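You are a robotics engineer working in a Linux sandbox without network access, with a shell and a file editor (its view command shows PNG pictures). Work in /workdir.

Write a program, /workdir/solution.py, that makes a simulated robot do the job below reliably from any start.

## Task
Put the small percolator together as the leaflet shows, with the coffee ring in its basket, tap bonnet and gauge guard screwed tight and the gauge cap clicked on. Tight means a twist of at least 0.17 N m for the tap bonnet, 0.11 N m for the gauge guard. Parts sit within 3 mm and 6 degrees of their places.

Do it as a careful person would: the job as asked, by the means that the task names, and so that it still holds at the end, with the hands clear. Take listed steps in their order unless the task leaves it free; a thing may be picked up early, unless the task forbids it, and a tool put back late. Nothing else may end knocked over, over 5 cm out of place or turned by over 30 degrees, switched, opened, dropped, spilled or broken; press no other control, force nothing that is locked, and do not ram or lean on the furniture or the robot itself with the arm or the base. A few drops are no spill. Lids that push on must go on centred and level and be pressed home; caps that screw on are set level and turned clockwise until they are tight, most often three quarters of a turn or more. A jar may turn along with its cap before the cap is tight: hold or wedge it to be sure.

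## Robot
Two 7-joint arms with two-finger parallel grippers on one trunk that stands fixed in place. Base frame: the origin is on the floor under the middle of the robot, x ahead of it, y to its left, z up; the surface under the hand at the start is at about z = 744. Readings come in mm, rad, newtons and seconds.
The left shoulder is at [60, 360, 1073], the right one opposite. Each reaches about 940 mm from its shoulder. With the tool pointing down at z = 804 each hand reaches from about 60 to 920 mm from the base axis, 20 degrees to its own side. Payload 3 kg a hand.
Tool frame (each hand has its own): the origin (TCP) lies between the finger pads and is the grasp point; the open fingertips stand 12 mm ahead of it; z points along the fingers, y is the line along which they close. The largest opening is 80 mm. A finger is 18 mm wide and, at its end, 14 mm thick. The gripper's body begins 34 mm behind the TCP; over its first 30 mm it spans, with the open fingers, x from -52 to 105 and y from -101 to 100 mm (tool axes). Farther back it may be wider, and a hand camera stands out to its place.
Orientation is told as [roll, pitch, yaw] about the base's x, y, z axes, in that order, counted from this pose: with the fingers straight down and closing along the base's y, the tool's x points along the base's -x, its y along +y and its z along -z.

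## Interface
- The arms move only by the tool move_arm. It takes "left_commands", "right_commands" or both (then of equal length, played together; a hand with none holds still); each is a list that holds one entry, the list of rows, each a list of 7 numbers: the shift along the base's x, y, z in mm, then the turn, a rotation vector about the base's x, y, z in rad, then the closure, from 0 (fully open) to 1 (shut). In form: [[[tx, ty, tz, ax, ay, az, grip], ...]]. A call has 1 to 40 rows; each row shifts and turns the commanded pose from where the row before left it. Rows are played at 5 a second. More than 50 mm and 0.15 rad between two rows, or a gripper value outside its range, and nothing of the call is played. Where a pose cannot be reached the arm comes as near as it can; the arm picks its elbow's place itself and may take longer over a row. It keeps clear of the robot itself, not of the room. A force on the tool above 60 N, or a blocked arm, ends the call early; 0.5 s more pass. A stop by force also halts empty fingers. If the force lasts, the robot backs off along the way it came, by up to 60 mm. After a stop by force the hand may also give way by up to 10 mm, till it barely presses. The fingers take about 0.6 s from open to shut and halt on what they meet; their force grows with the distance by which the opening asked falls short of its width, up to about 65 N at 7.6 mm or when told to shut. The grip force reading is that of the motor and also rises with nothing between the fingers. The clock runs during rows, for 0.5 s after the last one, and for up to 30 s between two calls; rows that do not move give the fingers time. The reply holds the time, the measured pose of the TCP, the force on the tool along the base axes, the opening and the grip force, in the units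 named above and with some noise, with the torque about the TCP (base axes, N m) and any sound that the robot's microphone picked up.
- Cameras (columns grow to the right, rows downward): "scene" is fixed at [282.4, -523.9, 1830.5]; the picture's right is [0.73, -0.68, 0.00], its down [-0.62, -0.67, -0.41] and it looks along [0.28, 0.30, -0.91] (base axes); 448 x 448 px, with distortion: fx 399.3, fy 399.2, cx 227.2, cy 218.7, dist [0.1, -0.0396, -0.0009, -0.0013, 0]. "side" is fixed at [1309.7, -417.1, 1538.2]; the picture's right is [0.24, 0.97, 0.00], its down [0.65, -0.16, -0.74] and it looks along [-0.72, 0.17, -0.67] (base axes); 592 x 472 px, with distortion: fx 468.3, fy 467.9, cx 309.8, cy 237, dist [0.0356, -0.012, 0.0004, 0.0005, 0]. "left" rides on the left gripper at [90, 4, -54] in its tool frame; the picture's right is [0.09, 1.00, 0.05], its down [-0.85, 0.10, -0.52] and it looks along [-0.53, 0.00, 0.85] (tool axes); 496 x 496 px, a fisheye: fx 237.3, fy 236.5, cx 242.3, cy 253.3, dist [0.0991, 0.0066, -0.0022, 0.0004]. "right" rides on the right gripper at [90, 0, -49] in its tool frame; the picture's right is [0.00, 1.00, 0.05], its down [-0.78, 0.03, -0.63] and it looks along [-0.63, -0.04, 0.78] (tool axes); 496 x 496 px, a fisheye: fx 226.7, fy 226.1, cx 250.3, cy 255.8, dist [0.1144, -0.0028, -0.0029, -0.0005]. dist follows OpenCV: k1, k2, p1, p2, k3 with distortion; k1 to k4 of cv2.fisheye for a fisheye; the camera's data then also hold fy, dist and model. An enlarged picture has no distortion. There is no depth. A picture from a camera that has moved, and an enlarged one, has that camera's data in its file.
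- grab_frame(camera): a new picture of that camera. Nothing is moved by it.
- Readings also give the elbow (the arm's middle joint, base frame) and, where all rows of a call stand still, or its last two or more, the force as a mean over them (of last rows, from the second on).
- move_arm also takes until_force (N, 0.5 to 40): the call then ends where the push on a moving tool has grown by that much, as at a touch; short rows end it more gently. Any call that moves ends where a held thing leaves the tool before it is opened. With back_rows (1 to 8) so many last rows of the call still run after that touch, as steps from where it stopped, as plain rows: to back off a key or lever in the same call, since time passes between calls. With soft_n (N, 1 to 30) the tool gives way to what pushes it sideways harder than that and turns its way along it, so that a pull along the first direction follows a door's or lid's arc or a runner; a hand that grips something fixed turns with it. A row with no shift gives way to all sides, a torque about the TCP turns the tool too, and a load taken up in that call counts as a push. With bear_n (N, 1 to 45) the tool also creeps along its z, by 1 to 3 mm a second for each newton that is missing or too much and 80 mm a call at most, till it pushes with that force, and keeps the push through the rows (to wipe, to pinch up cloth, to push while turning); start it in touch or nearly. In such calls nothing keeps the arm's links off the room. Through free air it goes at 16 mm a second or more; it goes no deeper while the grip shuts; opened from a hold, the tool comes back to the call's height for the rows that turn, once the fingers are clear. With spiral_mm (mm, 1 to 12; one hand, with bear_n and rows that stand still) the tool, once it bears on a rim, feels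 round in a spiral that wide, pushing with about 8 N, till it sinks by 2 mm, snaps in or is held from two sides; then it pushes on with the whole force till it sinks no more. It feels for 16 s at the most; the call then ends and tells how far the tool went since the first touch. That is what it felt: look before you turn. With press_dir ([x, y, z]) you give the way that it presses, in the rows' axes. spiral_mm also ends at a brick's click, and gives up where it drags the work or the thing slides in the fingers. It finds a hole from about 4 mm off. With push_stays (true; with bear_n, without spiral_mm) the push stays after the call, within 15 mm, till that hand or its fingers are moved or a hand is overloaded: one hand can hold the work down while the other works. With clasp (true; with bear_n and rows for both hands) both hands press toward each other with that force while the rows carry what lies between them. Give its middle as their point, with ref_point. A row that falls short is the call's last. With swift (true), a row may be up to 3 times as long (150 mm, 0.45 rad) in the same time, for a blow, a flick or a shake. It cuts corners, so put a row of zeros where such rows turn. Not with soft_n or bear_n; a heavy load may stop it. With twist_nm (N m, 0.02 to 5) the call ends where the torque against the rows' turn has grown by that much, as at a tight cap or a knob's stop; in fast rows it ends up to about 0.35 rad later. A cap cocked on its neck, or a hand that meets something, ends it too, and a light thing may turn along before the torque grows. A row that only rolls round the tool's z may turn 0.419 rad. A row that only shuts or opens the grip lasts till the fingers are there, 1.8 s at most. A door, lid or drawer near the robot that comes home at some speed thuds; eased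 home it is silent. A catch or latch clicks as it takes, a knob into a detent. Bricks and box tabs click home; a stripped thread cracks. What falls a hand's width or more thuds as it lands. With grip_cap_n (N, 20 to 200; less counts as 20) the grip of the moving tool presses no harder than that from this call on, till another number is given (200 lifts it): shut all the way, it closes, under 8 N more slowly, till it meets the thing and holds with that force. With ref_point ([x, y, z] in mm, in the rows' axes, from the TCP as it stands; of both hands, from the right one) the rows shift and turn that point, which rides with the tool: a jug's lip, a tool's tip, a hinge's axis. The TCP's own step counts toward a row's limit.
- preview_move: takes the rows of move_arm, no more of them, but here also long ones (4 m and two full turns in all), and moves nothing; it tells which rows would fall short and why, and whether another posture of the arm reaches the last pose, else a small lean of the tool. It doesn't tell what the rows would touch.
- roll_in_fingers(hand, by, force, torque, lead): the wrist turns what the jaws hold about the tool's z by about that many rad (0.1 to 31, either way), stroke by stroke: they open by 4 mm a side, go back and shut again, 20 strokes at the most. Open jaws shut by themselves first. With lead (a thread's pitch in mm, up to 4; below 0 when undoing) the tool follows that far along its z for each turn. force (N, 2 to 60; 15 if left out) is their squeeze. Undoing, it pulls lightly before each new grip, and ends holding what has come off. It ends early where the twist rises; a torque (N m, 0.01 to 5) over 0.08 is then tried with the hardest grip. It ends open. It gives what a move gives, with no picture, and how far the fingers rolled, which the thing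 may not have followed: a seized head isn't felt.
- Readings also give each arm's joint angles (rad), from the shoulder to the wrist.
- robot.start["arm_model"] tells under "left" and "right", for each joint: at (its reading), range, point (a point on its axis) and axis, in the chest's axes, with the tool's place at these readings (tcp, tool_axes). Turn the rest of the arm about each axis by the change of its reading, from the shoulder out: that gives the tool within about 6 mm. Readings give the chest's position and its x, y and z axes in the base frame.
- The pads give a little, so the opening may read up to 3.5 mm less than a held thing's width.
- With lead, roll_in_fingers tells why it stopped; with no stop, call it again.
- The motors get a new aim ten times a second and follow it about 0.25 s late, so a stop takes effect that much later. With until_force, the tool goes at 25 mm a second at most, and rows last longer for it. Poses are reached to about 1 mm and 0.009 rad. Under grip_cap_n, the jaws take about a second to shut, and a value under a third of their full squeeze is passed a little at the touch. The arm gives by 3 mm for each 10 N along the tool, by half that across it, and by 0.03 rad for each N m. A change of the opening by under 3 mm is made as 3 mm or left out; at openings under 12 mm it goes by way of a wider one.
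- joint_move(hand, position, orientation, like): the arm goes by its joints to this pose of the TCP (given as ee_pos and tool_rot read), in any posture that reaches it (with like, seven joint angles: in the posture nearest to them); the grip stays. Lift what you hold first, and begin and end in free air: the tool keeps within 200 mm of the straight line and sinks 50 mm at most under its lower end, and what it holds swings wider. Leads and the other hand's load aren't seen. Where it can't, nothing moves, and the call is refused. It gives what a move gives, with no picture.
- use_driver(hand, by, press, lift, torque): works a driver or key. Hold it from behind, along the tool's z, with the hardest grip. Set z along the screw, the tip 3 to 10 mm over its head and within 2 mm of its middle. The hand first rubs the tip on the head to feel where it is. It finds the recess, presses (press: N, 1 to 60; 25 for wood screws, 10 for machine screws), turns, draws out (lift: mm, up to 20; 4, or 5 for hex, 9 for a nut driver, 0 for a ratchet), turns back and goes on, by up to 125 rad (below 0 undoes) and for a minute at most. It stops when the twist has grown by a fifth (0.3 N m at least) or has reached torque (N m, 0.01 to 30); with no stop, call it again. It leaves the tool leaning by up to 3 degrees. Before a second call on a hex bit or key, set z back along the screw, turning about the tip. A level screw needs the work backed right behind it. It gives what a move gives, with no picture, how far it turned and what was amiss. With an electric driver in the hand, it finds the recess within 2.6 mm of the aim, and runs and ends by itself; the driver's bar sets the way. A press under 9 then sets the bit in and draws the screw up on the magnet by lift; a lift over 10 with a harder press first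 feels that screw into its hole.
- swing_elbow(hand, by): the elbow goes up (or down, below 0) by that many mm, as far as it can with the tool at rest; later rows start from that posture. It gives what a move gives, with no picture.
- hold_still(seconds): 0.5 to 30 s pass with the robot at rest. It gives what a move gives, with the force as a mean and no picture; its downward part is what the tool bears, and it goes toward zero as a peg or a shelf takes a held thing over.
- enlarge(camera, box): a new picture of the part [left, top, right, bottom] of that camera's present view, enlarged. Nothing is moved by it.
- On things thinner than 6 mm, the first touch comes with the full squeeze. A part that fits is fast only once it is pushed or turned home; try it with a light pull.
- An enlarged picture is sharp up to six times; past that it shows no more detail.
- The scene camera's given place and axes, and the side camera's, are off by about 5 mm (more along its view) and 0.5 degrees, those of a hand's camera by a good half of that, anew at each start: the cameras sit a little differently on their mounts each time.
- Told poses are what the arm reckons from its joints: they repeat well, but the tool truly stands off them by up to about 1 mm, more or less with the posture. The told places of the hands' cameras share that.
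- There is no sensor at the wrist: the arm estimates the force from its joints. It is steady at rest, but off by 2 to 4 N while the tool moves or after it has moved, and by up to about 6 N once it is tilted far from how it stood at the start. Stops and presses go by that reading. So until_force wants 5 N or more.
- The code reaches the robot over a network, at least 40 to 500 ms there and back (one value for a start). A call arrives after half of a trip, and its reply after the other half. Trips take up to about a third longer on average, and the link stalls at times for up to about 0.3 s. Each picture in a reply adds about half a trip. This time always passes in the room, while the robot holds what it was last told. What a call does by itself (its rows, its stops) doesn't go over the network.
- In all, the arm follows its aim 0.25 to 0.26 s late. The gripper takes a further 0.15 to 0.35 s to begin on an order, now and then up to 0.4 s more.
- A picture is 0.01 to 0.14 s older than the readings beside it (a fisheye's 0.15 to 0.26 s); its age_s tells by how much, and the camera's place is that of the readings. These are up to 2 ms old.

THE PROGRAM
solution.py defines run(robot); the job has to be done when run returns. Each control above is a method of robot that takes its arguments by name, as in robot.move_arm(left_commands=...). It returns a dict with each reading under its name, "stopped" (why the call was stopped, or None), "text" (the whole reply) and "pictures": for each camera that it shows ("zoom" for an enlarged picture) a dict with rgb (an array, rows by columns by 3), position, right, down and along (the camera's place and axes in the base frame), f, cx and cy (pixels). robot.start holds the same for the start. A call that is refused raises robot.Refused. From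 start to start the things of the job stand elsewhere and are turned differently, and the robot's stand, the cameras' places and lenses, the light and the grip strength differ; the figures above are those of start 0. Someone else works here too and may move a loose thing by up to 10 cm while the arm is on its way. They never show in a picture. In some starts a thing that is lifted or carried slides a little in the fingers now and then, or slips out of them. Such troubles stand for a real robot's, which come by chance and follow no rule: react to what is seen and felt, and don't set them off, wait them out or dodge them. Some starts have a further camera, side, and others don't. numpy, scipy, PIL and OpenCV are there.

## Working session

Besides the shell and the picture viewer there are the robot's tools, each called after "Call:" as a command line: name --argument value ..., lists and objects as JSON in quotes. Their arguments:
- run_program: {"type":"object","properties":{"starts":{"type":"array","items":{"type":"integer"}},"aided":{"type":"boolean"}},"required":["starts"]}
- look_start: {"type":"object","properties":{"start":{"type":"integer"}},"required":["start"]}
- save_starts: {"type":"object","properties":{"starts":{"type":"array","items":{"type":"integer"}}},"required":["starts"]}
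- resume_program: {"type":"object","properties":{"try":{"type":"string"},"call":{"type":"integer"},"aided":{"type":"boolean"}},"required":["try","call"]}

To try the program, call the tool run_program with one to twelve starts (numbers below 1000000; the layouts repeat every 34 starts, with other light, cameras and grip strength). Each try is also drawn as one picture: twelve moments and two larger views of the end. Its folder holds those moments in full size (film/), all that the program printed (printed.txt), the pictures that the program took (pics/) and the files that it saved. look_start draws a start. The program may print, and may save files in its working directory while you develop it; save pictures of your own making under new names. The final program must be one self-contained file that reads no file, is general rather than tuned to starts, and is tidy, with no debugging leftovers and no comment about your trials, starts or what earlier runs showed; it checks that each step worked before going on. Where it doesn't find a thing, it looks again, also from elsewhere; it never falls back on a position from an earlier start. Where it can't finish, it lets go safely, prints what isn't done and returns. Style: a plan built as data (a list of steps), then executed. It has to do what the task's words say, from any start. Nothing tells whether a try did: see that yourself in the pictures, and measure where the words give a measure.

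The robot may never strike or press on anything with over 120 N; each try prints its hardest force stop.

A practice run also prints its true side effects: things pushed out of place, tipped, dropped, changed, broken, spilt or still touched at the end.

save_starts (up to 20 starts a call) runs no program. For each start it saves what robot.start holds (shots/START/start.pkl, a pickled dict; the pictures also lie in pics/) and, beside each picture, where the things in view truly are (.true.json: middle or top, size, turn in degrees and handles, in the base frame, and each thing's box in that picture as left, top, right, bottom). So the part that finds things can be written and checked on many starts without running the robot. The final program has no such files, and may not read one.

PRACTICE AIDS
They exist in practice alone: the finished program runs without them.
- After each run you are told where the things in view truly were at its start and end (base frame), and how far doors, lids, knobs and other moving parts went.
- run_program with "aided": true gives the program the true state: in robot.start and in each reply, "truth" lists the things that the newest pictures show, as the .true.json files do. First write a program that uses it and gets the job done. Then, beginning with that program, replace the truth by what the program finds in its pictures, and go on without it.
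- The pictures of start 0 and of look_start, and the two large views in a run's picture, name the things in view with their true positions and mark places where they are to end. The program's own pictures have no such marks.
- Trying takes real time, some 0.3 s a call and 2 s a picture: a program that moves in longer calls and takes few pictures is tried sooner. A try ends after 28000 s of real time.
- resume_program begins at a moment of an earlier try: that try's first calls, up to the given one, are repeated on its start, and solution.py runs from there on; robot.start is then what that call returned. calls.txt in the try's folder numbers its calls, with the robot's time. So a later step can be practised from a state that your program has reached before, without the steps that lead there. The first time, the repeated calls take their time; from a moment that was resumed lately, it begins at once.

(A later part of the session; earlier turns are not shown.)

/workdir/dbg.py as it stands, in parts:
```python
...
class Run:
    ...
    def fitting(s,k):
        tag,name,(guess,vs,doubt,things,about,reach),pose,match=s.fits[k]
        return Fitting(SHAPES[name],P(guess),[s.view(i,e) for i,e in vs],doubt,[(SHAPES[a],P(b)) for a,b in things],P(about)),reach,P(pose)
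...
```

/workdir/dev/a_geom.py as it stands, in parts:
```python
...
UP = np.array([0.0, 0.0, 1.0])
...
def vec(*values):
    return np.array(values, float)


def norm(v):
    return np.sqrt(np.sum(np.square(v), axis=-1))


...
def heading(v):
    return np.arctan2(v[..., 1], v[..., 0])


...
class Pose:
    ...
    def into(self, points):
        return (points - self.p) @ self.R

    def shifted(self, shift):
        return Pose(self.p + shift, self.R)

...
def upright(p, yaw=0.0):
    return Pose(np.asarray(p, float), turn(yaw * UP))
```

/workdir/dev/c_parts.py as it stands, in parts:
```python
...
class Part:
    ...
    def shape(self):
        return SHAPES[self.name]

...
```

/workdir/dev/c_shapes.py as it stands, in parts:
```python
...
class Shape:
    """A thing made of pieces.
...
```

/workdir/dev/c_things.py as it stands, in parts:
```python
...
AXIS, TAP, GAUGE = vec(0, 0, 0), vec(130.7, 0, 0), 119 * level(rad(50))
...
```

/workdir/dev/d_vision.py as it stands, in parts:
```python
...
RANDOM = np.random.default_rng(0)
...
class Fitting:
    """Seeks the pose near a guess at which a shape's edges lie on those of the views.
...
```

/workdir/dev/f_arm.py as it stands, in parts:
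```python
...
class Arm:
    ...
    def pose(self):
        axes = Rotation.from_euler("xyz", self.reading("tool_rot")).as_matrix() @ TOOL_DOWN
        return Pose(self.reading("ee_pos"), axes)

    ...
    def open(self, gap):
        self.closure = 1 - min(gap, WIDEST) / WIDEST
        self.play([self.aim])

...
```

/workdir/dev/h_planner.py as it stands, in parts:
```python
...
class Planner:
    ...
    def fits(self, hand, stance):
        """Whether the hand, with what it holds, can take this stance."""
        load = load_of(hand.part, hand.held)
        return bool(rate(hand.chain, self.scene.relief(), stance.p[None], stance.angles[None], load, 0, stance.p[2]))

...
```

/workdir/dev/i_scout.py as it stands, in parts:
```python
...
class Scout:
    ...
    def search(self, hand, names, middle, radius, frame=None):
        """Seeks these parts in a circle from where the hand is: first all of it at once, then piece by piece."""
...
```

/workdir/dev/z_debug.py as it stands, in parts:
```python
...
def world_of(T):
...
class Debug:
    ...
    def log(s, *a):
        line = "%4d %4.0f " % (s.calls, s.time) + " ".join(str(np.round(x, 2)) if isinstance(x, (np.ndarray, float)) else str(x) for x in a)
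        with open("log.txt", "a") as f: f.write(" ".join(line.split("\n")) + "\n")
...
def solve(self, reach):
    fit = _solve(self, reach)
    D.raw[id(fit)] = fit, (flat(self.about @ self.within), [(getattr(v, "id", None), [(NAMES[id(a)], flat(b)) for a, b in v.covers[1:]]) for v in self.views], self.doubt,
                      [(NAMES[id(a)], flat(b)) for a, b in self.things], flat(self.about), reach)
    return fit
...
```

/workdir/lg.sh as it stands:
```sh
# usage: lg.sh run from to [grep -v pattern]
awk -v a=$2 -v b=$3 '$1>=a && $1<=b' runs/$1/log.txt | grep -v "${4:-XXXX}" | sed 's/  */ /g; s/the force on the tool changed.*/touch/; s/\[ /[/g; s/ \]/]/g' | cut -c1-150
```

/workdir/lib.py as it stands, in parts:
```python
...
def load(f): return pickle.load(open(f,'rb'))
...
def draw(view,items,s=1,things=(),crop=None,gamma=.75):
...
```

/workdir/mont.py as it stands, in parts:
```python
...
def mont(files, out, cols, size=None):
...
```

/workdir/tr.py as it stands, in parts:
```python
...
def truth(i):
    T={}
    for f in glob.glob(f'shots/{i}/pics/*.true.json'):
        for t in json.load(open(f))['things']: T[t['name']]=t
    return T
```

```bash
cd /workdir && sh lg.sh 040_start62 272 352 "suspect\|examine\|tray" | head -50; echo; sh lg.sh 040_start22 286 357 "suspect\|examine\|tray\|travel"
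```

```text
 272 505 pot percolator m 0.69 s 0.27 d [0.7 -0.2 0.5] lean 0.0 err [-2.3 -0.2 0.8] #153
 272 505 plumb seat cup m 0.73 s 0.62 d [-0.1 -0.2 0.] lean 0.8 err [-1.6 1.8 0.8] #154
 272 505 TRUE [-0. 0.63 74.] tilt 0 yaw -47.0 pot [653.76 -98.15 735.] -127.0
 272 505 STEP fit tap spring
 272 505 plan left direct [-90. 0. 15.] [-45. 0. 15.] 11.15
 273 508 travel left [569.65 375.06 920.74] [-90. 0. 15.]
 279 514 travel left [569.65 375.06 815.74] [-90. 0. 15.]
 284 519 refine tap spring m 0.69 s 1.00 d [0. -0.3 -0.3] lean 0.0 err [-0.3 1.2 -0.7] #165
 284 519 plan left RELAY [-90. 0. -29.] [-45. 0. -29.] 16.16
 284 519 travel left [571.72 373.55 920.74] [-90. 0. -29.]
 289 536 travel left [571.72 373.55 815.74] [-90. 0. -29.]
 293 539 refine tap spring m 0.83 s 1.00 d [0. -0.1 -0.1] lean 0.0 err [-0.3 1.8 -0.9] #172
 293 539 plan left direct [-90. 0. 22.] [-45. 0. 22.] 12.03
 293 539 travel left [571.7 377.11 920.74] [-90. 0. 22.]
 298 547 travel left [571.7 377.11 815.74] [-90. 0. 22.]
 303 551 refine tap spring m 0.79 s 0.88 d [-0. 0. 0.1] lean 0.0 err [-0.4 0.9 -0.9] #183
 303 551 plan left direct [0. 0. 22.] [-30. 0. 22.] 17.87
 303 551 travel left [574.32 370.88 920.74] [0. 0. 22.]
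 306 567 travel left [574.32 370.88 815.74] [0. 0. 22.]
 310 570 refine tap spring m 0.84 s 0.99 d [0.1 -0. -0.2] lean 0.0 err [-0.4 0.1 -1.3] #190
 310 570 plan left RELAY [-90. 0. -22.] [-45. 0. -22.] 12.82
 310 570 travel left [571.63 372.75 920.74] [-90. 0. -22.]
 313 586 travel left [571.63 372.75 815.74] [-90. 0. -22.]
 318 589 refine tap spring m 0.82 s 1.00 d [0.1 -0.1 -0.2] lean 0.0 err [-0.3 1.6 -1.5] #199
 318 589 plan left direct [-90. 0. 22.] [-45. 0. 22.] 12.35
 318 589 travel left [571.72 376.89 920.74] [-90. 0. 22.]
 322 596 travel left [571.72 376.89 815.74] [-90. 0. 22.]
 327 600 refine tap spring m 0.75 s 0.86 d [-0. 0.2 0.1] lean 0.0 err [-0.4 0.4 -1.3] #210
 327 600 plan left direct [-0. 0. 22.] [-30. 0. 22.] 14.89
 327 600 travel left [574.33 370.41 920.74] [-0. 0. 22.]
 331 610 travel left [574.33 370.41 815.74] [-0. 0. 22.]
 335 613 refine tap spring m 0.81 s 1.00 d [-0.1 -0. 0.2] lean 0.0 err [0.2 0.3 -1.1] #217
 335 613 plan left direct [-90. 0. 22.] [-45. 0. 22.] 10.64
 335 613 travel left [572.24 375.65 920.74] [-90. 0. 22.]
 344 627 travel left [572.24 375.65 815.74] [-90. 0. 22.]
 349 631 refine tap spring m 0.79 s 0.93 d [0. 0. 0.1] lean 0.0 err [-0.4 0.6 -1.1] #228
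 349 631 TROUBLE no hand got over the tap spring
 350 636 plan left RELAY [0. 0. 0.] [0. 0. 0.] 8.74
 350 636 travel left [575.62 370.59 920.74] [0. 0. 0.]

 286 480 pot percolator m 0.80 s 0.18 d [-0.4 -0.6 0.4] lean 0.0 err [-0.5 0.8 0.8] #153
 286 480 plumb seat cup m 0.45 s 0.88 d [-0. 0.4 0.] lean 1.0 err [-0.7 -0. 0.8] #154
 286 480 TRUE [0.29 -0.04 74.] tilt 0 yaw 39.0 pot [815.25 -136.33 742.] -107.0
 286 480 STEP fit tap spring
 286 480 plan left direct [-90. 0. 15.] [-15. 0. 15.] 9.44
 296 492 refine tap spring m 0.81 s 1.00 d [-0. -0.1 -0.1] lean 0.0 err [0.2 -1.1 -0.9] #163
 296 492 plan left direct [-90. 0. 15.] [-15. 0. 15.] 6.3
 298 498 at tap spring m 0.77 s 1.00 d [-0.1 -0. 0.1] lean 0.0 err [1. 0.2 -0.8] #164
 299 500 shut gap 14.8 miss [-0.4 -0.04 -0.]
 300 500 held tap spring m 0.70 s 1.00 d [-0.2 0.1 0.2] lean 0.1 err [0.7 -0.6 -0.6] #165
 301 502 TROUBLE the tap spring cannot reach its place as it lies in the fingers
 305 509 held tap spring m 0.74 s 1.00 d [-0.1 -0.1 -0.] lean 0.2 err [0.6 -0.4 -0.8] #166
 307 510 held tap spring m 0.74 s 1.00 d [-0.1 0. 0.] lean 0.4 err [0.1 0.4 -0.2] #167
 310 516 plan left direct [-15. 0. 15.] [-15. 0. 15.] 5.8
 316 522 refine tap spring m 0.89 s 0.92 d [-0.3 -0.1 -0.3] lean 0.4 err [0.4 -0.5 -0.8] #170
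 316 522 plan left direct [-15. 0. 15.] [-15. 0. 15.] 5.78
 318 528 at tap spring m 0.81 s 0.92 d [-0.4 0.1 0.4] lean 0.4 err [0.1 -0.2 -0.4] #171
 319 530 shut gap 14.8 miss [-0.32 0.29 0.]
 320 530 held tap spring m 0.82 s 0.87 d [-0.2 0.1 -0.1] lean 0.8 err [-0.4 0.7 -0.3] #172
 323 536 held tap spring m 0.76 s 1.00 d [-0. -0. 0.] lean 0.5 err [-0.1 0.7 -0.] #173
 325 536 pot percolator m 0.65 s 0.88 d [-0.8 0. 0.1] lean 0.0 err [-1.6 -0.5 0.9] #174
 325 536 TROUBLE the tap spring cannot reach its place as it lies in the fingers
 330 544 held tap spring m 0.77 s 1.00 d [0.1 -0. -0.1] lean 0.2 err [-0.8 0.3 0.1] #175
 332 546 held tap spring m 0.77 s 1.00 d [0.1 0. 0.] lean 0.2 err [-0.8 0.4 -0.2] #176
 335 552 plan left direct [-15. 0. 15.] [-45. 0. 15.] 8.26
 341 558 refine tap spring m 0.85 s 0.88 d [0.3 -0.3 -0.3] lean 0.3 err [0.2 0.1 -0.8] #179
 341 558 plan left direct [-15. 0. 15.] [-45. 0. 15.] 7.8
 343 564 at tap spring m 0.80 s 0.88 d [-0.4 0.1 0.3] lean 0.3 err [-0.2 0.3 -0.5] #180
 344 566 shut gap 14.8 miss [-0.37 0.59 0.]
 345 566 held tap spring m 0.74 s 0.87 d [-0.2 0.1 0.] lean 0.4 err [-0.4 -0.3 -0.4] #181
 348 571 held tap spring m 0.79 s 1.00 d [0. 0. 0.] lean 0.2 err [0.1 -0.4 -0.1] #182
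 350 571 pot percolator m 0.68 s 0.89 d [0.2 0.5 -0.2] lean 0.0 err [-0.9 -0.8 0.7] #183
 352 573 held tap spring m 0.69 s 1.00 d [0. 0. -0.1] lean 0.3 err [0.1 -0.1 -0.4] #184
 352 573 pot percolator m 0.77 s 0.63 d [0.1 0.1 -0.2] lean 0.0 err [-0.8 -0.7 0.5] #185
 352 573 onto seat cup m 0.66 s 0.50 d [0.4 0.2 -0.6] lean 0.7 err [-0.7 -0. -0.] #186
 353 578 lowered to 96.84 floor 96.92 off [0.18 -0.01] F [-1.7 -0.5 -0.1]
 354 578 held tap spring m 0.65 s 0.84 d [0. -0. 0.] lean 0.4 err [0.1 0.4 -0.] #187
 354 578 TRUE [1.25 0.26 97.] tilt 1 yaw 180.0 pot [815.25 -136.33 742.] -107.0
 357 582 pot percolator m 0.73 s 0.58 d [-0.3 -0.1 -0.1] lean 0.0 err [-1.1 -0.8 0.5] #188
 357 582 inspect tap spring m 0.54 s 0.62 d [0.5 0.1 -0.6] lean 0.1 err [-0.6 0.2 -0.1] #189
 357 582 off [-0.41 -0.28 -0.56] 0.1
 357 582 TRUE [0.29 -0.04 90.] tilt 0 yaw -178.0 pot [815.25 -136.33 742.] -107.0
 357 582 STEP fit bonnet
 357 582 plan left direct [-30. 0. 22.] [-30. -0. 22.] 7.55
```

```bash
cd /workdir && sh lg.sh 040_start32 258 283 "XXX" | grep "tray\|move_arm"; grep -n "^28[0-1]\b" runs/040_start32/calls.txt | cut -c1-300; grep "stopped" runs/040_start32/log.txt | cut -c1-330; sh lg.sh 040_start32 459 596 "suspect\|examine\|tray\|travel\|refine"; COLS=3 SIZE=400 CROP=400 python3 dbg.py 040_start32:142,171,236 040_start62:165,172,190
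```

```text
 265 386 refine basket tray m 0.74 s 1.00 d [2.1 3.9 0.] lean 0.0 err [-0. 4.1 1.] #129
 268 388 refine basket tray m 0.82 s 0.84 d [0.6 5.9 0.] lean 0.0 err [0.6 9.9 1.] #132
 274 394 refine basket tray m 0.87 s 1.00 d [-1.5 -5.9 0.] lean 0.0 err [-1. 4. 1.] #136
 277 396 refine basket tray m 0.80 s 0.89 d [0.5 3.7 0.] lean 0.0 err [-0.5 7.7 1.] #139
 280 402 > move_arm stopped in row 13 (left hand): touch
 283 418 refine basket tray m 0.88 s 1.00 d [-0.3 -4.2 0.] lean 0.0 err [-0.8 3.5 1.] #143
280:280 401.5 s move_arm
281:281 403.7 s move_arm
  97  128    > move_arm stopped in row 35 (left hand): the force on the tool changed by as much as was asked; the commanded pose now lies on the row's line, as far along as the tool got
 206  279    > move_arm stopped in row 13 (right hand): the force on the tool changed by as much as was asked; the commanded pose now lies on the row's line, as far along as the tool got
 245  332    > move_arm stopped in row 15 (left hand): the force on the tool changed by as much as was asked; the commanded pose now lies on the row's line, as far along as the tool got
 280  402    > move_arm stopped in row 13 (left hand): the force on the tool changed by as much as was asked; the commanded pose now lies on the row's line, as far along as the tool got
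 366  579    > move_arm stopped in row 13 (left hand): the force on the tool changed by as much as was asked; the commanded pose now lies on the row's line, as far along as the tool got
 573  958    > move_arm stopped in row 12 (left hand): the force on the tool changed by as much as was asked; the commanded pose now lies on the row's line, as far along as the tool got
 582  966    > move_arm stopped in row 12 (left hand): the force on the tool changed by as much as was asked; the commanded pose now lies on the row's line, as far along as the tool got
 625 1021    > move_arm stopped in row 20 (left hand): the force on the tool changed by as much as was asked; the commanded pose now lies on the row's line, as far along as the tool got
 754 1254    > move_arm stopped in row 10 (right hand): the force on the tool changed by as much as was asked; the commanded pose now lies on the row's line, as far along as the tool got
 459 747 plan left RELAY [-25. 7. 15.] [-30. 7. 15.] 21.0
 473 774 plan left direct [-90. 0. 22.] [0. 0. 22.] 24.26
 483 797 plan left direct [-75. 0. 22.] [0. 0. 22.] 25.58
 490 815 plan left direct [-105. 0. 22.] [0. -0. 22.] 18.48
 498 833 plan left direct [60. 0. -48.] [-180. 0. -48.] 35.85
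 517 863 plan left RELAY [80. 7. -22.] [45. 7. -22.] 16.07
 524 883 plan left RELAY [80. 7. -22.] [45. 7. -22.] 16.81
 526 898 at tap spring m 0.76 s 0.82 d [-0.4 0. 1.2] lean 0.0 err [-0.2 -0.6 -0.8] #263
 527 900 shut gap 13.7 miss [-0.87 -0.59 0.]
 528 900 held tap spring m 0.74 s 0.77 d [0.9 1.9 0.] lean 0.7 err [0.2 -0.2 -2.1] #264
 535 908 held tap spring m 0.71 s 1.00 d [0.3 0.1 -0.6] lean 0.4 err [0.1 -0.6 -0.8] #265
 537 910 held tap spring m 0.73 s 1.00 d [0.3 0.1 -0.4] lean 0.5 err [0.9 -0.6 -2.2] #266
 540 916 plan left direct [15. 0. 22.] [0. -0. 22.] 9.32
 551 926 plan left direct [15. 0. 22.] [0. -0. 22.] 6.43
 553 932 at tap spring m 0.79 s 0.89 d [-1.2 -0. 1.1] lean 0.5 err [0.4 -0.7 -0.2] #272
 554 935 shut gap 14.6 miss [-1.39 0.2 0.]
 555 935 held tap spring m 0.76 s 0.89 d [-0.1 -0.1 0.] lean 1.5 err [-0.1 0.2 -0.3] #273
 568 953 held tap spring m 0.77 s 1.00 d [0.1 -0. -0.1] lean 0.3 err [0.4 -0.2 -0.] #274
 570 953 pot percolator m 0.55 s 0.88 d [-0.7 -0.1 -0.5] lean 0.0 err [-2.2 -1. 0.9] #275
 572 955 held tap spring m 0.67 s 1.00 d [-0.1 0. -0.] lean 0.4 err [-0.1 -0.1 -0.4] #276
 572 955 pot percolator m 0.61 s 0.51 d [-0.7 -0.1 1.2] lean 0.0 err [-2.9 -1.1 2.1] #277
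 572 955 onto seat cup m 0.69 s 0.50 d [-0.4 0.1 -0.3] lean 0.8 err [-2.4 -0.6 1.7] #278
 573 958 > move_arm stopped in row 12 (left hand): touch
 573 958 lowered to 108.83 floor 97.86 off [0.8 0.09] F [-1.1 -1.3 0.7]
 574 958 held tap spring m 0.72 s 0.99 d [0.1 0. 0.1] lean 0.8 err [0.6 -0.7 -0.4] #279
 574 958 TRUE [3.27 0.81 111.] tilt 3 yaw 54.0 pot [563.39 -68.52 749.] -85.0
 574 958 BLOCKED 108.88
 577 961 held tap spring m 0.77 s 1.00 d [0.1 -0. -0.] lean 0.2 err [0.1 -0.6 -0.3] #280
 579 961 pot percolator m 0.56 s 0.88 d [1. -0.1 -1.] lean 0.0 err [-1.9 -1.3 1.] #281
 581 963 held tap spring m 0.66 s 1.00 d [-0.1 0. -0.] lean 0.3 err [0. -0.1 0.2] #282
 581 963 pot percolator m 0.57 s 0.54 d [-0. 0.1 -0.] lean 0.0 err [-1.9 -1.2 1.] #283
 581 963 onto seat cup m 0.69 s 0.49 d [0.7 -0. -0.] lean 0.4 err [-0.8 -0.7 0.6] #284
 582 966 > move_arm stopped in row 12 (left hand): touch
 582 966 lowered to 109.44 floor 97.84 off [0.43 0.03] F [0.5 -1.1 0.3]
 583 966 held tap spring m 0.71 s 0.99 d [0.3 0. 0.1] lean 1.4 err [-0. -0.9 0.2] #285
 583 966 TRUE [2.28 0.9 110.] tilt 3 yaw 55.0 pot [563.39 -68.52 749.] -85.0
 583 966 BLOCKED 109.5
 586 969 held tap spring m 0.74 s 1.00 d [0. -0. 0.] lean 0.5 err [-0. -0. -0.1] #286
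 588 969 pot percolator m 0.56 s 0.88 d [-0.1 0.1 0.1] lean 0.0 err [-2. -1.1 1.2] #287
 590 971 held tap spring m 0.64 s 1.00 d [-0.1 0. -0.] lean 0.4 err [-0.2 -0.6 0.2] #288
 590 971 pot percolator m 0.50 s 0.53 d [0.2 -0.2 -0.4] lean 0.0 err [-1.8 -1.3 0.8] #289
 590 971 onto seat cup m 0.63 s 0.50 d [0.6 -0. -0.3] lean 0.5 err [-0.1 -0.8 0.1] #290
 591 976 lowered to 98.09 floor 97.8 off [-0.41 -0.42] F [1.3 1. 0.2]
 592 976 held tap spring m 0.72 s 0.86 d [0.1 0. 0.1] lean 0.3 err [0.8 -0.4 0.1] #291
 592 976 TRUE [1.37 1.98 98.] tilt 1 yaw 56.0 pot [563.39 -68.52 749.] -85.0
 595 979 pot percolator m 0.62 s 0.46 d [-0.2 -0. 0.3] lean 0.0 err [-2. -1.3 1.1] #292
 595 979 inspect tap spring m 0.50 s 0.60 d [0.3 -1.2 -0.4] lean 0.4 err [-1.5 -0.4 0.7] #293
 595 979 off [-0.19 1.18 -0.4] 0.38
 595 979 TRUE [0.37 2.07 90.] tilt 0 yaw 56.0 pot [563.39 -68.52 749.] -85.0
 595 979 STEP fit bonnet
 595 979 plan left direct [-150. 0. 22.] [0. -0. 22.] 8.57
```

View /workdir/v/dbg.png

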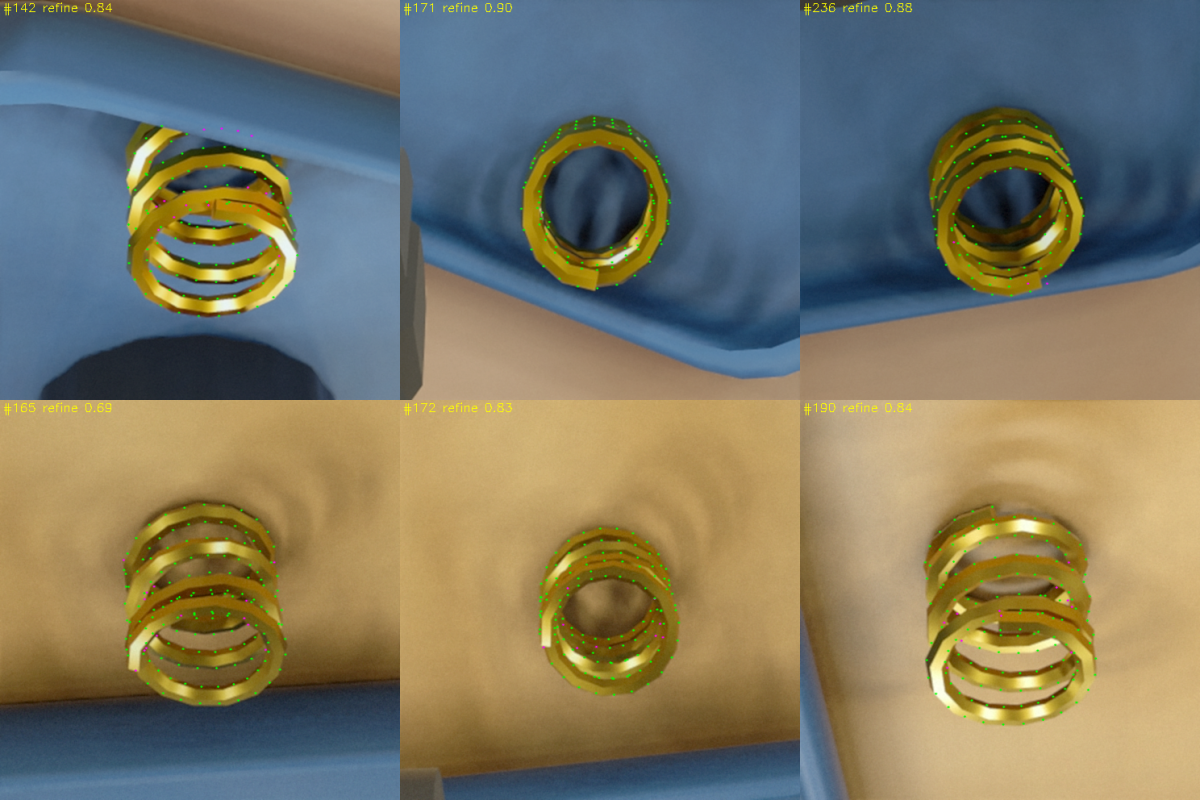

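```bash
cd /workdir && cat > tq.py <<'EOF'
import sys,re,numpy as np,collections
def arr(s): return np.array([float(x) for x in s.split()])
E=collections.defaultdict(list)
for d in sys.argv[1:]:
    h=None;step='';tab=740
    for l in open(d+'/log.txt'):
        if 'STEP' in l: step=l.split()[3]
        if 'travel' in l:
            a=re.findall(r'\[(.*?)\]',l); h=arr(a[0])[2]-tab; t=arr(a[1])[2]
        if 'refine' in l and 'tray' in l and 'err' in l:
            e=arr(re.search(r'err \[(.*?)\]',l).group(1))
            E[(step=='survey','hi' if h>170 else 'lo',int(np.sign(t)) if abs(t)>10 else 0)].append(np.linalg.norm(e[:2]))
for k in sorted(E): print(k,len(E[k]),np.percentile(E[k],[50,90,97,100]).round(1))
EOF
python3 tq.py runs/040_start* runs/035_start*; sed -n 1,178p dev/c_shapes.py
```

```text
(False, 'hi', -1) 43 [ 1.9  6.6  8.8 13.3]
(False, 'hi', 0) 134 [2.  3.9 6.5 9.4]
(False, 'hi', 1) 110 [ 2.5  4.8  9.4 15.1]
(False, 'lo', -1) 43 [1.7 3.4 8.  8.3]
(False, 'lo', 0) 127 [ 1.5  4.4  7.6 10.4]
(False, 'lo', 1) 106 [ 2.3 10.1 16.8 17.3]
(True, 'hi', 0) 40 [2.6 3.6 4.3 4.4]
# ---------------------------------------------------------------- shapes
# A piece tells its surface (cloud), the edges that show from an eye, as points and
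# tangents (edges), and which lines of sight it cuts (cuts).

ORIGIN = Pose(vec(0, 0, 0))


def along(a, b, step):
    """Evenly spread points between a and b."""
    count = max(1, round(float(norm(b - a)) / step))
    return a + (np.arange(count)[:, None] + 0.5) / count * (b - a)


def spun(profile, angle):
    return profile[..., :1] * level(angle) + profile[..., 1:] * UP


class Lathe:
    """A turned piece; its profile of (radius, height) runs counter-clockwise."""

    def __init__(self, profile, at=ORIGIN):
        self.at, self.a = at, np.array(profile, float)
        self.b = np.roll(self.a, -1, 0)
        self.normal = unit((self.b - self.a)[:, ::-1] * (1, -1))
        step = 0.45 * np.sqrt(self.a[:, 0].max())
        rings, flanks = [], []
        for a, b, normal, before in zip(self.a, self.b, self.normal, np.roll(self.normal, 1, 0)):
            if a[0] > 0:
                angle = along(vec(0), vec(2 * pi), step / a[0])[:, 0]
                rings.append([spun(v, angle) for v in (a + 0.03 * (normal + before), normal, before)]
                             + [level(angle + pi / 2)])
            if a[0] + b[0] > 0 and normal[0] != 0:
                flanks += [(point + 0.03 * normal, normal, unit(b - a)) for point in along(a, b, 1.5 * step)]
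        self.rings, self.flanks = np.concatenate(rings, 1), np.array(flanks).transpose(1, 0, 2)

    def cloud(self):
        profile = np.concatenate([self.a] + [along(a, b, 2.5) for a, b in zip(self.a, self.b)])
        return np.concatenate([spun(point, span(0, 2 * pi, 2.5 / max(point[0], 1))) for point in profile])

    def edges(self, eye):
        points, one, other, tangents = self.rings
        faces = (np.sum((eye - points) * one, 1) > 0).astype(int) + (np.sum((eye - points) * other, 1) > 0)
        shown = (faces == 1) | (faces == 2) & (np.sum(one * other, 1) < 0.8)
        point, normal, slope = self.flanks
        cosine = (point[:, 0] - normal[:, 1] / normal[:, 0] * (eye[2] - point[:, 1])) / (norm(eye[:2]) + 1e-9)
        grazed = (np.abs(cosine) < 1) & (normal[:, 0] > 0)
        angles = [heading(eye) + sign * np.arccos(cosine[grazed]) for sign in (1, -1)]
        return (np.concatenate([points[shown]] + [spun(point[grazed], angle) for angle in angles]),
                np.concatenate([tangents[shown]] + [spun(slope[grazed], angle) for angle in angles]))

    def cuts(self, eye, sights):
        (out, up), (run, rise) = self.normal.T, (self.b - self.a).T
        u, v = np.sum(self.normal * self.a, 1) - up * eye[2], -up * sights[:, 2:]
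        ss, se, ee = norm(sights[:, :2])[:, None] ** 2, sights[:, :2] @ eye[:2, None], eye[:2] @ eye[:2]
        A, B, C = out ** 2 * ss - v * v + 1e-12, out ** 2 * se - u * v, out ** 2 * ee - u * u
        t = (np.multiply.outer((-1, 1), np.sqrt((B * B - A * C).clip(0))) - B) / A
        r = np.sqrt(np.abs(ee + t * (2 * se + t * ss))) - self.a[:, 0]
        z = eye[2] + t * sights[:, 2:] - self.a[:, 1]
        share = (r * run + z * rise) / (run * run + rise * rise)
        return ((np.abs(t - 0.5) < 0.5) & (np.abs(share - 0.5) <= 0.5) & (np.abs(r * out + z * up) < 0.01)).any((0, 2))


class Blank(Lathe):
    """A turned piece whose edges are too faint to look for."""

    def edges(self, eye):
        return np.zeros((2, 0, 3))


class Lines:
    """Straight edges without a body."""

    def __init__(self, ends, step, at=ORIGIN):
        self.at, ends = at, np.array(ends, float)
        runs = [along(a, b, step) for a, b in ends]
        self.points = np.concatenate(runs)
        self.tangents = np.repeat(unit(ends[:, 1] - ends[:, 0]), [len(run) for run in runs], 0)

    def cloud(self):
        return self.points

    def edges(self, eye):
        return self.points, self.tangents

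    def cuts(self, eye, sights):
        return np.zeros(len(sights), bool)


class Fence(Lines):
    """Lines that do not show, but that the hand has to keep clear of."""

    edges = Blank.edges


class Block:
    """A box; only its edges along the given axes are looked for."""

    def __init__(self, low, high, at=ORIGIN, sharp=""):
        self.at, self.low, self.high = at, vec(*low), vec(*high)
        corners = lattice(*zip(self.low - 0.03, self.high + 0.03))
        ends = [(a, b) for a in corners for b in corners if (a != b).sum() == 1 and (a <= b).all()]
        lines = Lines(ends, 0.4 * np.sqrt(norm(self.high - self.low)))
        keep = lines.tangents @ [axis in sharp for axis in "xyz"] > 0.5
        self.points, self.tangents = lines.points[keep], lines.tangents[keep]

    def cloud(self):
        return box_points(self.low, self.high, 3)

    def edges(self, eye):
        return self.points, self.tangents

    def cuts(self, eye, sights):
        a, b = (self.low - eye) / (sights + 1e-12), (self.high - eye) / (sights + 1e-12)
        return np.minimum(a, b).max(1).clip(0) < np.maximum(a, b).min(1).clip(None, 1)


class Coil:
    """A spring of four turns with flat ends."""

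    def __init__(self, radius, height, wire):
        self.at, self.wire = ORIGIN, wire
        turns = span(0, 4, 1 / 24)
        rise = np.interp(turns, (0.65, 3.35), (wire, height - wire))
        self.core = radius * level(2 * pi * turns) + rise[:, None] * UP
        self.tangents = unit(np.gradient(self.core, axis=0))

    def cloud(self):
        return np.concatenate([self.core + self.wire * way for way in (UP, -UP, level(heading(self.core)))])

    def edges(self, eye):
        aside = self.wire * unit(np.cross(self.tangents, self.core - eye))
        return np.r_[self.core + aside, self.core - aside], np.r_[self.tangents, self.tangents]

    def cuts(self, eye, sights):
        beads = np.r_[self.core, (self.core[1:] + self.core[:-1]) / 2] - eye
        ahead = unit(sights) @ beads.T
        return ((norm(beads) ** 2 - ahead ** 2 < self.wire ** 2) & (ahead < norm(sights)[:, None] - 2.5)).any(1)


class Shape:
    """A thing made of pieces.

    spots: pairs of a colour and points that show it;
    lying: the (lean, roll) in degrees at which it can rest besides upright;
    yaws: the headings at which it is sought upright; spins: how many turns about z a fit tries;
    rough: how far its true edges may lie off these."""

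    def __init__(self, *pieces, spots=(), lying=(), yaws=(0.0,), spins=1, rough=0.25):
        self.pieces, self.spots, self.lying = pieces, spots, lying
        self.yaws, self.spins, self.rough, self.scale = yaws, spins, rough, vec(1, 1, 1)
        self.cloud = np.concatenate([piece.at.out(piece.cloud()) for piece in pieces])
        self.middle = (self.cloud.min(0) + self.cloud.max(0)) / 2
        self.size = norm(self.cloud - self.middle).max()
        self.radius, self.height = norm(self.cloud[:, :2]).max(), self.cloud[:, 2].max()

    def squeezed(self, share):
        """The shape pressed together along its y."""
        shape = copy(self)
        shape.scale = vec(1, share, 1)
        return shape

    def hides(self, eye, points):
        eye, points = eye / self.scale, points / self.scale
        sights, hidden = points - eye, np.zeros(len(points), bool)
        nearest = (sights @ (self.middle - eye) / norm(sights) ** 2).clip(0, 1)
        near = norm(eye + nearest[:, None] * sights - self.middle) < self.size
        for piece in self.pieces if near.any() else ():
            hidden[near] |= piece.cuts(piece.at.into(eye), sights[near] @ piece.at.R)
        return hidden

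    def edges(self, eye):
        found = [(piece.at, *piece.edges(piece.at.into(eye / self.scale))) for piece in self.pieces]
        points = np.concatenate([at.out(points) for at, points, _ in found]) * self.scale
        tangents = np.concatenate([tangents @ at.R.T for at, _, tangents in found]) * self.scale
        shown = ~self.hides(eye, points)
        return points[shown], tangents[shown]
```

```bash
cd /workdir && cat > ty.py <<'EOF'
from dbg import *
ims=[]
for d,ks in (('040_start32',(129,132,136)),('040_start62',(155,))):
    r=Run(d)
    for k in range(len(r.fits)):
        if d=='040_start32' and k in ks or d=='040_start62' and 'tray' in r.fits[k][1] and 160<k<186 and len(ims)<6:
            F,reach,p=r.fitting(k); v=F.views[0]
            ims.append(draw(v,[(F.shape,v.truth[r.fits[k][1]] if r.fits[k][1] in v.truth else p)],1,F.things))
    print([t for t in r.views[F.views and r.fits[k][2][1][0][0]][4] if 'tray' in t['name']])
print([t for t in json.load(open(glob.glob('shots/0/pics/*scene*.true.json')[0])) if 'tray' in str(t)])
mont(ims,'v/dbg.png',3,(496,496))
EOF
python3 ty.py | cut -c1-900
```

```text
[{'name': 'lid tray', 'centre': [498.0, -384.0, 761.0], 'size': [280.0, 280.0, 24.0], 'yaw': -92.0, 'tilt': 0, 'foot_top_z': [749.0, 773.0]}]
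[{'name': 'lid tray', 'centre': [629.0, -413.0, 747.0], 'size': [280.0, 280.0, 24.0], 'yaw': -95.0, 'tilt': 0, 'foot_top_z': [735.0, 759.0]}, {'name': 'basket tray', 'centre': [525.0, 208.0, 741.0], 'size': [280.0, 280.0, 12.0], 'yaw': -87.0, 'tilt': 0, 'foot_top_z': [735.0, 747.0]}]
[]
```

View /workdir/v/dbg.png

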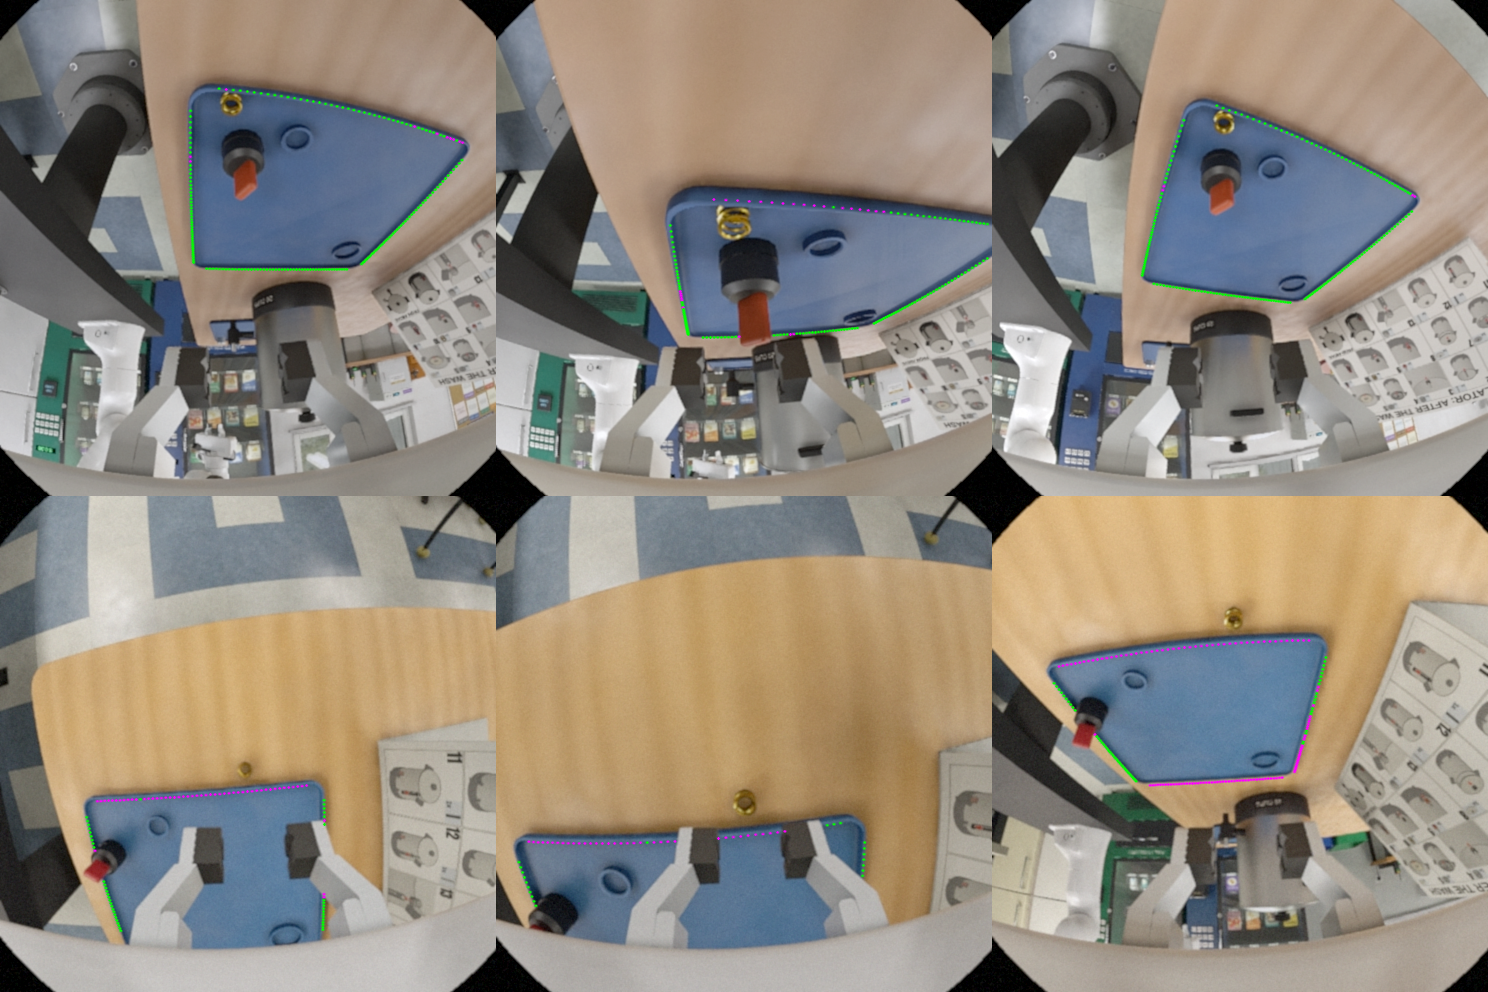

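```bash
cd /workdir && export OMP_NUM_THREADS=1 OPENBLAS_NUM_THREADS=1 && cp -r dev dev_old5 && cat > ty.py <<'EOF'
from dbg import *
class Rim(Lines):
    def edges(self, eye):
        return (self.points if eye[0] < TX+(TX-BX)/TZ*eye[2] else self.points*(BX/TX,1,0)), self.tangents
data=[]
for d in glob.glob('runs/040_start*'):
    r=Run(d); T={}
    ks=[k for k in range(len(r.fits)) if r.fits[k][0]=='refine' and 'tray' in r.fits[k][1]]
    for i in r.views:
        if r.views[i][4]: T.update({k:v for k,v in world_of(r.views[i][4]).items() if k not in T})
    for k in ks[::5]:
        F,reach,p=r.fitting(k); v=F.views[0]; v.contours; v.rgb=v.rgb[:1,:1]; v.colour=lambda c,p:np.ones(p.shape[:2])
        if r.fits[k][1] in T: data.append((d,k,F,T[r.fits[k][1]],p))
print(len(data),np.percentile([norm((p.p-t.p)[:2]) for d,k,F,t,p in data],[50,90,100]))
for TX,TZ,BX in ((140,12,140),(140,11.5,139),(139.5,11,138),(139,11,137),(141,12,140)):
    sh=Shape(*[Rim([((TX,-122,TZ),(TX,122,TZ))],5,upright(AXIS,s*pi/2)) for s in range(4)],rough=.6)
    E=[];M=[]
    for d,k,F,t,p in data:
        g=upright(t.p+vec(*RANDOM.normal(0,2,2),0),heading(t.R[:,0])); g=g.shifted((p.p[2]-g.p[2])*UP)
        f=Fitting(sh,g,F.views,F.doubt,F.things).solve(3); E.append(norm((f.pose.p-t.p)[:2])); M.append(f.match); F.views[0].fields.clear()
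    print(TX,TZ,BX,np.percentile(E,[50,90,97,100]),np.percentile(M,[5,50]),[(data[i][0][-2:],data[i][1]) for i in np.argsort(E)[-4:]])
EOF
python3 ty.py
```

```text
80 [ 2.11  7.33 14.82]
140 12 140 [ 3.63  6.75  8.58 12.08] [0.44 0.6 ] [('23', 130), ('32', 152), ('62', 214), ('23', 166)]
140 11.5 139 [ 3.36  5.91  8.06 10.04] [0.43 0.63] [('62', 214), ('62', 344), ('32', 177), ('23', 166)]
139.5 11 138 [2.37 4.7  5.62 7.33] [0.51 0.77] [('62', 344), ('23', 166), ('62', 214), ('62', 135)]
139 11 137 [2.34 4.64 5.68 6.03] [0.55 0.82] [('62', 261), ('62', 191), ('62', 214), ('62', 236)]
141 12 140 [ 4.82  7.04  9.04 10.18] [0.38 0.53] [('22', 298), ('23', 130), ('62', 214), ('62', 344)]
```

```bash
cd /workdir && export OMP_NUM_THREADS=1 OPENBLAS_NUM_THREADS=1 && python3 - <<'EOF'
s=open('ty.py').read()
s=s.replace("((140,12,140),(140,11.5,139),(139.5,11,138),(139,11,137),(141,12,140))","((139,11,137),(139,10,138),(138,11,138),(138,11.5,137),(137.5,11.5,137.5),(138.5,9,139),(137,12,137),(139,9,138))")
s=s.replace("E=[];M=[]","E=[];M=[];G={}").replace("M.append(f.match);","M.append(f.match); G.setdefault((d,round(t.p[1])),[]).append(t.into(f.pose.p)[:2]);")
s=s.replace("[(data[i][0][-2:],data[i][1]) for i in np.argsort(E)[-4:]])","np.percentile(np.concatenate([norm(np.array(g)-np.median(g,0)) for g in G.values() if len(g)>2]),[50,90,100]))")
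s+="print([(k[0][-2:],k[1],np.median(g,0).round(1).tolist()) for k,g in G.items()])\n"
open('ty.py','w').write(s)
EOF
python3 ty.py
```

```text
80 [ 2.11  7.33 14.82]
139 11 137 [2.39 4.64 5.69 5.89] [0.55 0.82] [1.24 4.43 6.85]
139 10 138 [1.82 3.87 4.56 5.08] [0.7  0.85] [1.05 2.95 4.34]
138 11 138 [1.94 4.04 5.02 5.52] [0.66 0.85] [1.08 3.52 4.42]
138 11.5 137 [2.27 4.64 5.84 6.02] [0.58 0.84] [1.34 4.22 6.22]
137.5 11.5 137.5 [2.19 4.09 5.31 5.79] [0.63 0.84] [1.29 3.59 5.08]
138.5 9 139 [1.43 3.49 3.8  6.18] [0.71 0.82] [0.98 2.52 3.65]
137 12 137 [2.76 5.04 6.15 7.71] [0.62 0.83] [1.67 3.93 8.28]
139 9 138 [1.47 3.48 4.09 4.89] [0.75 0.84] [0.8  2.72 4.42]
[('22', 144, [-0.5, 0.0]), ('22', -427, [-1.9, -0.2]), ('63', -60, [-1.7, 0.9]), ('61', -23, [0.8, -0.1]), ('18', 239, [0.2, -0.6]), ('18', -399, [-1.1, 0.4]), ('23', -35, [-1.3, -0.7]), ('23', -566, [1.5, -0.6]), ('62', 208, [-1.4, 2.4]), ('62', -413, [0.3, -0.4]), ('19', 102, [-0.1, -0.6]), ('19', -516, [-1.3, -0.0]), ('24', 312, [0.4, -0.4]), ('24', -256, [-0.6, -0.3]), ('33', 154, [-0.5, -1.0]), ('33', -422, [-1.2, -0.9]), ('32', 226, [-0.3, 1.0]), ('32', -384, [-0.8, -0.7]), ('26', 60, [-1.0, -0.3]), ('26', -554, [-1.7, 2.3]), ('30', -1, [-0.1, -0.5]), ('30', -539, [0.1, -0.7])]
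```

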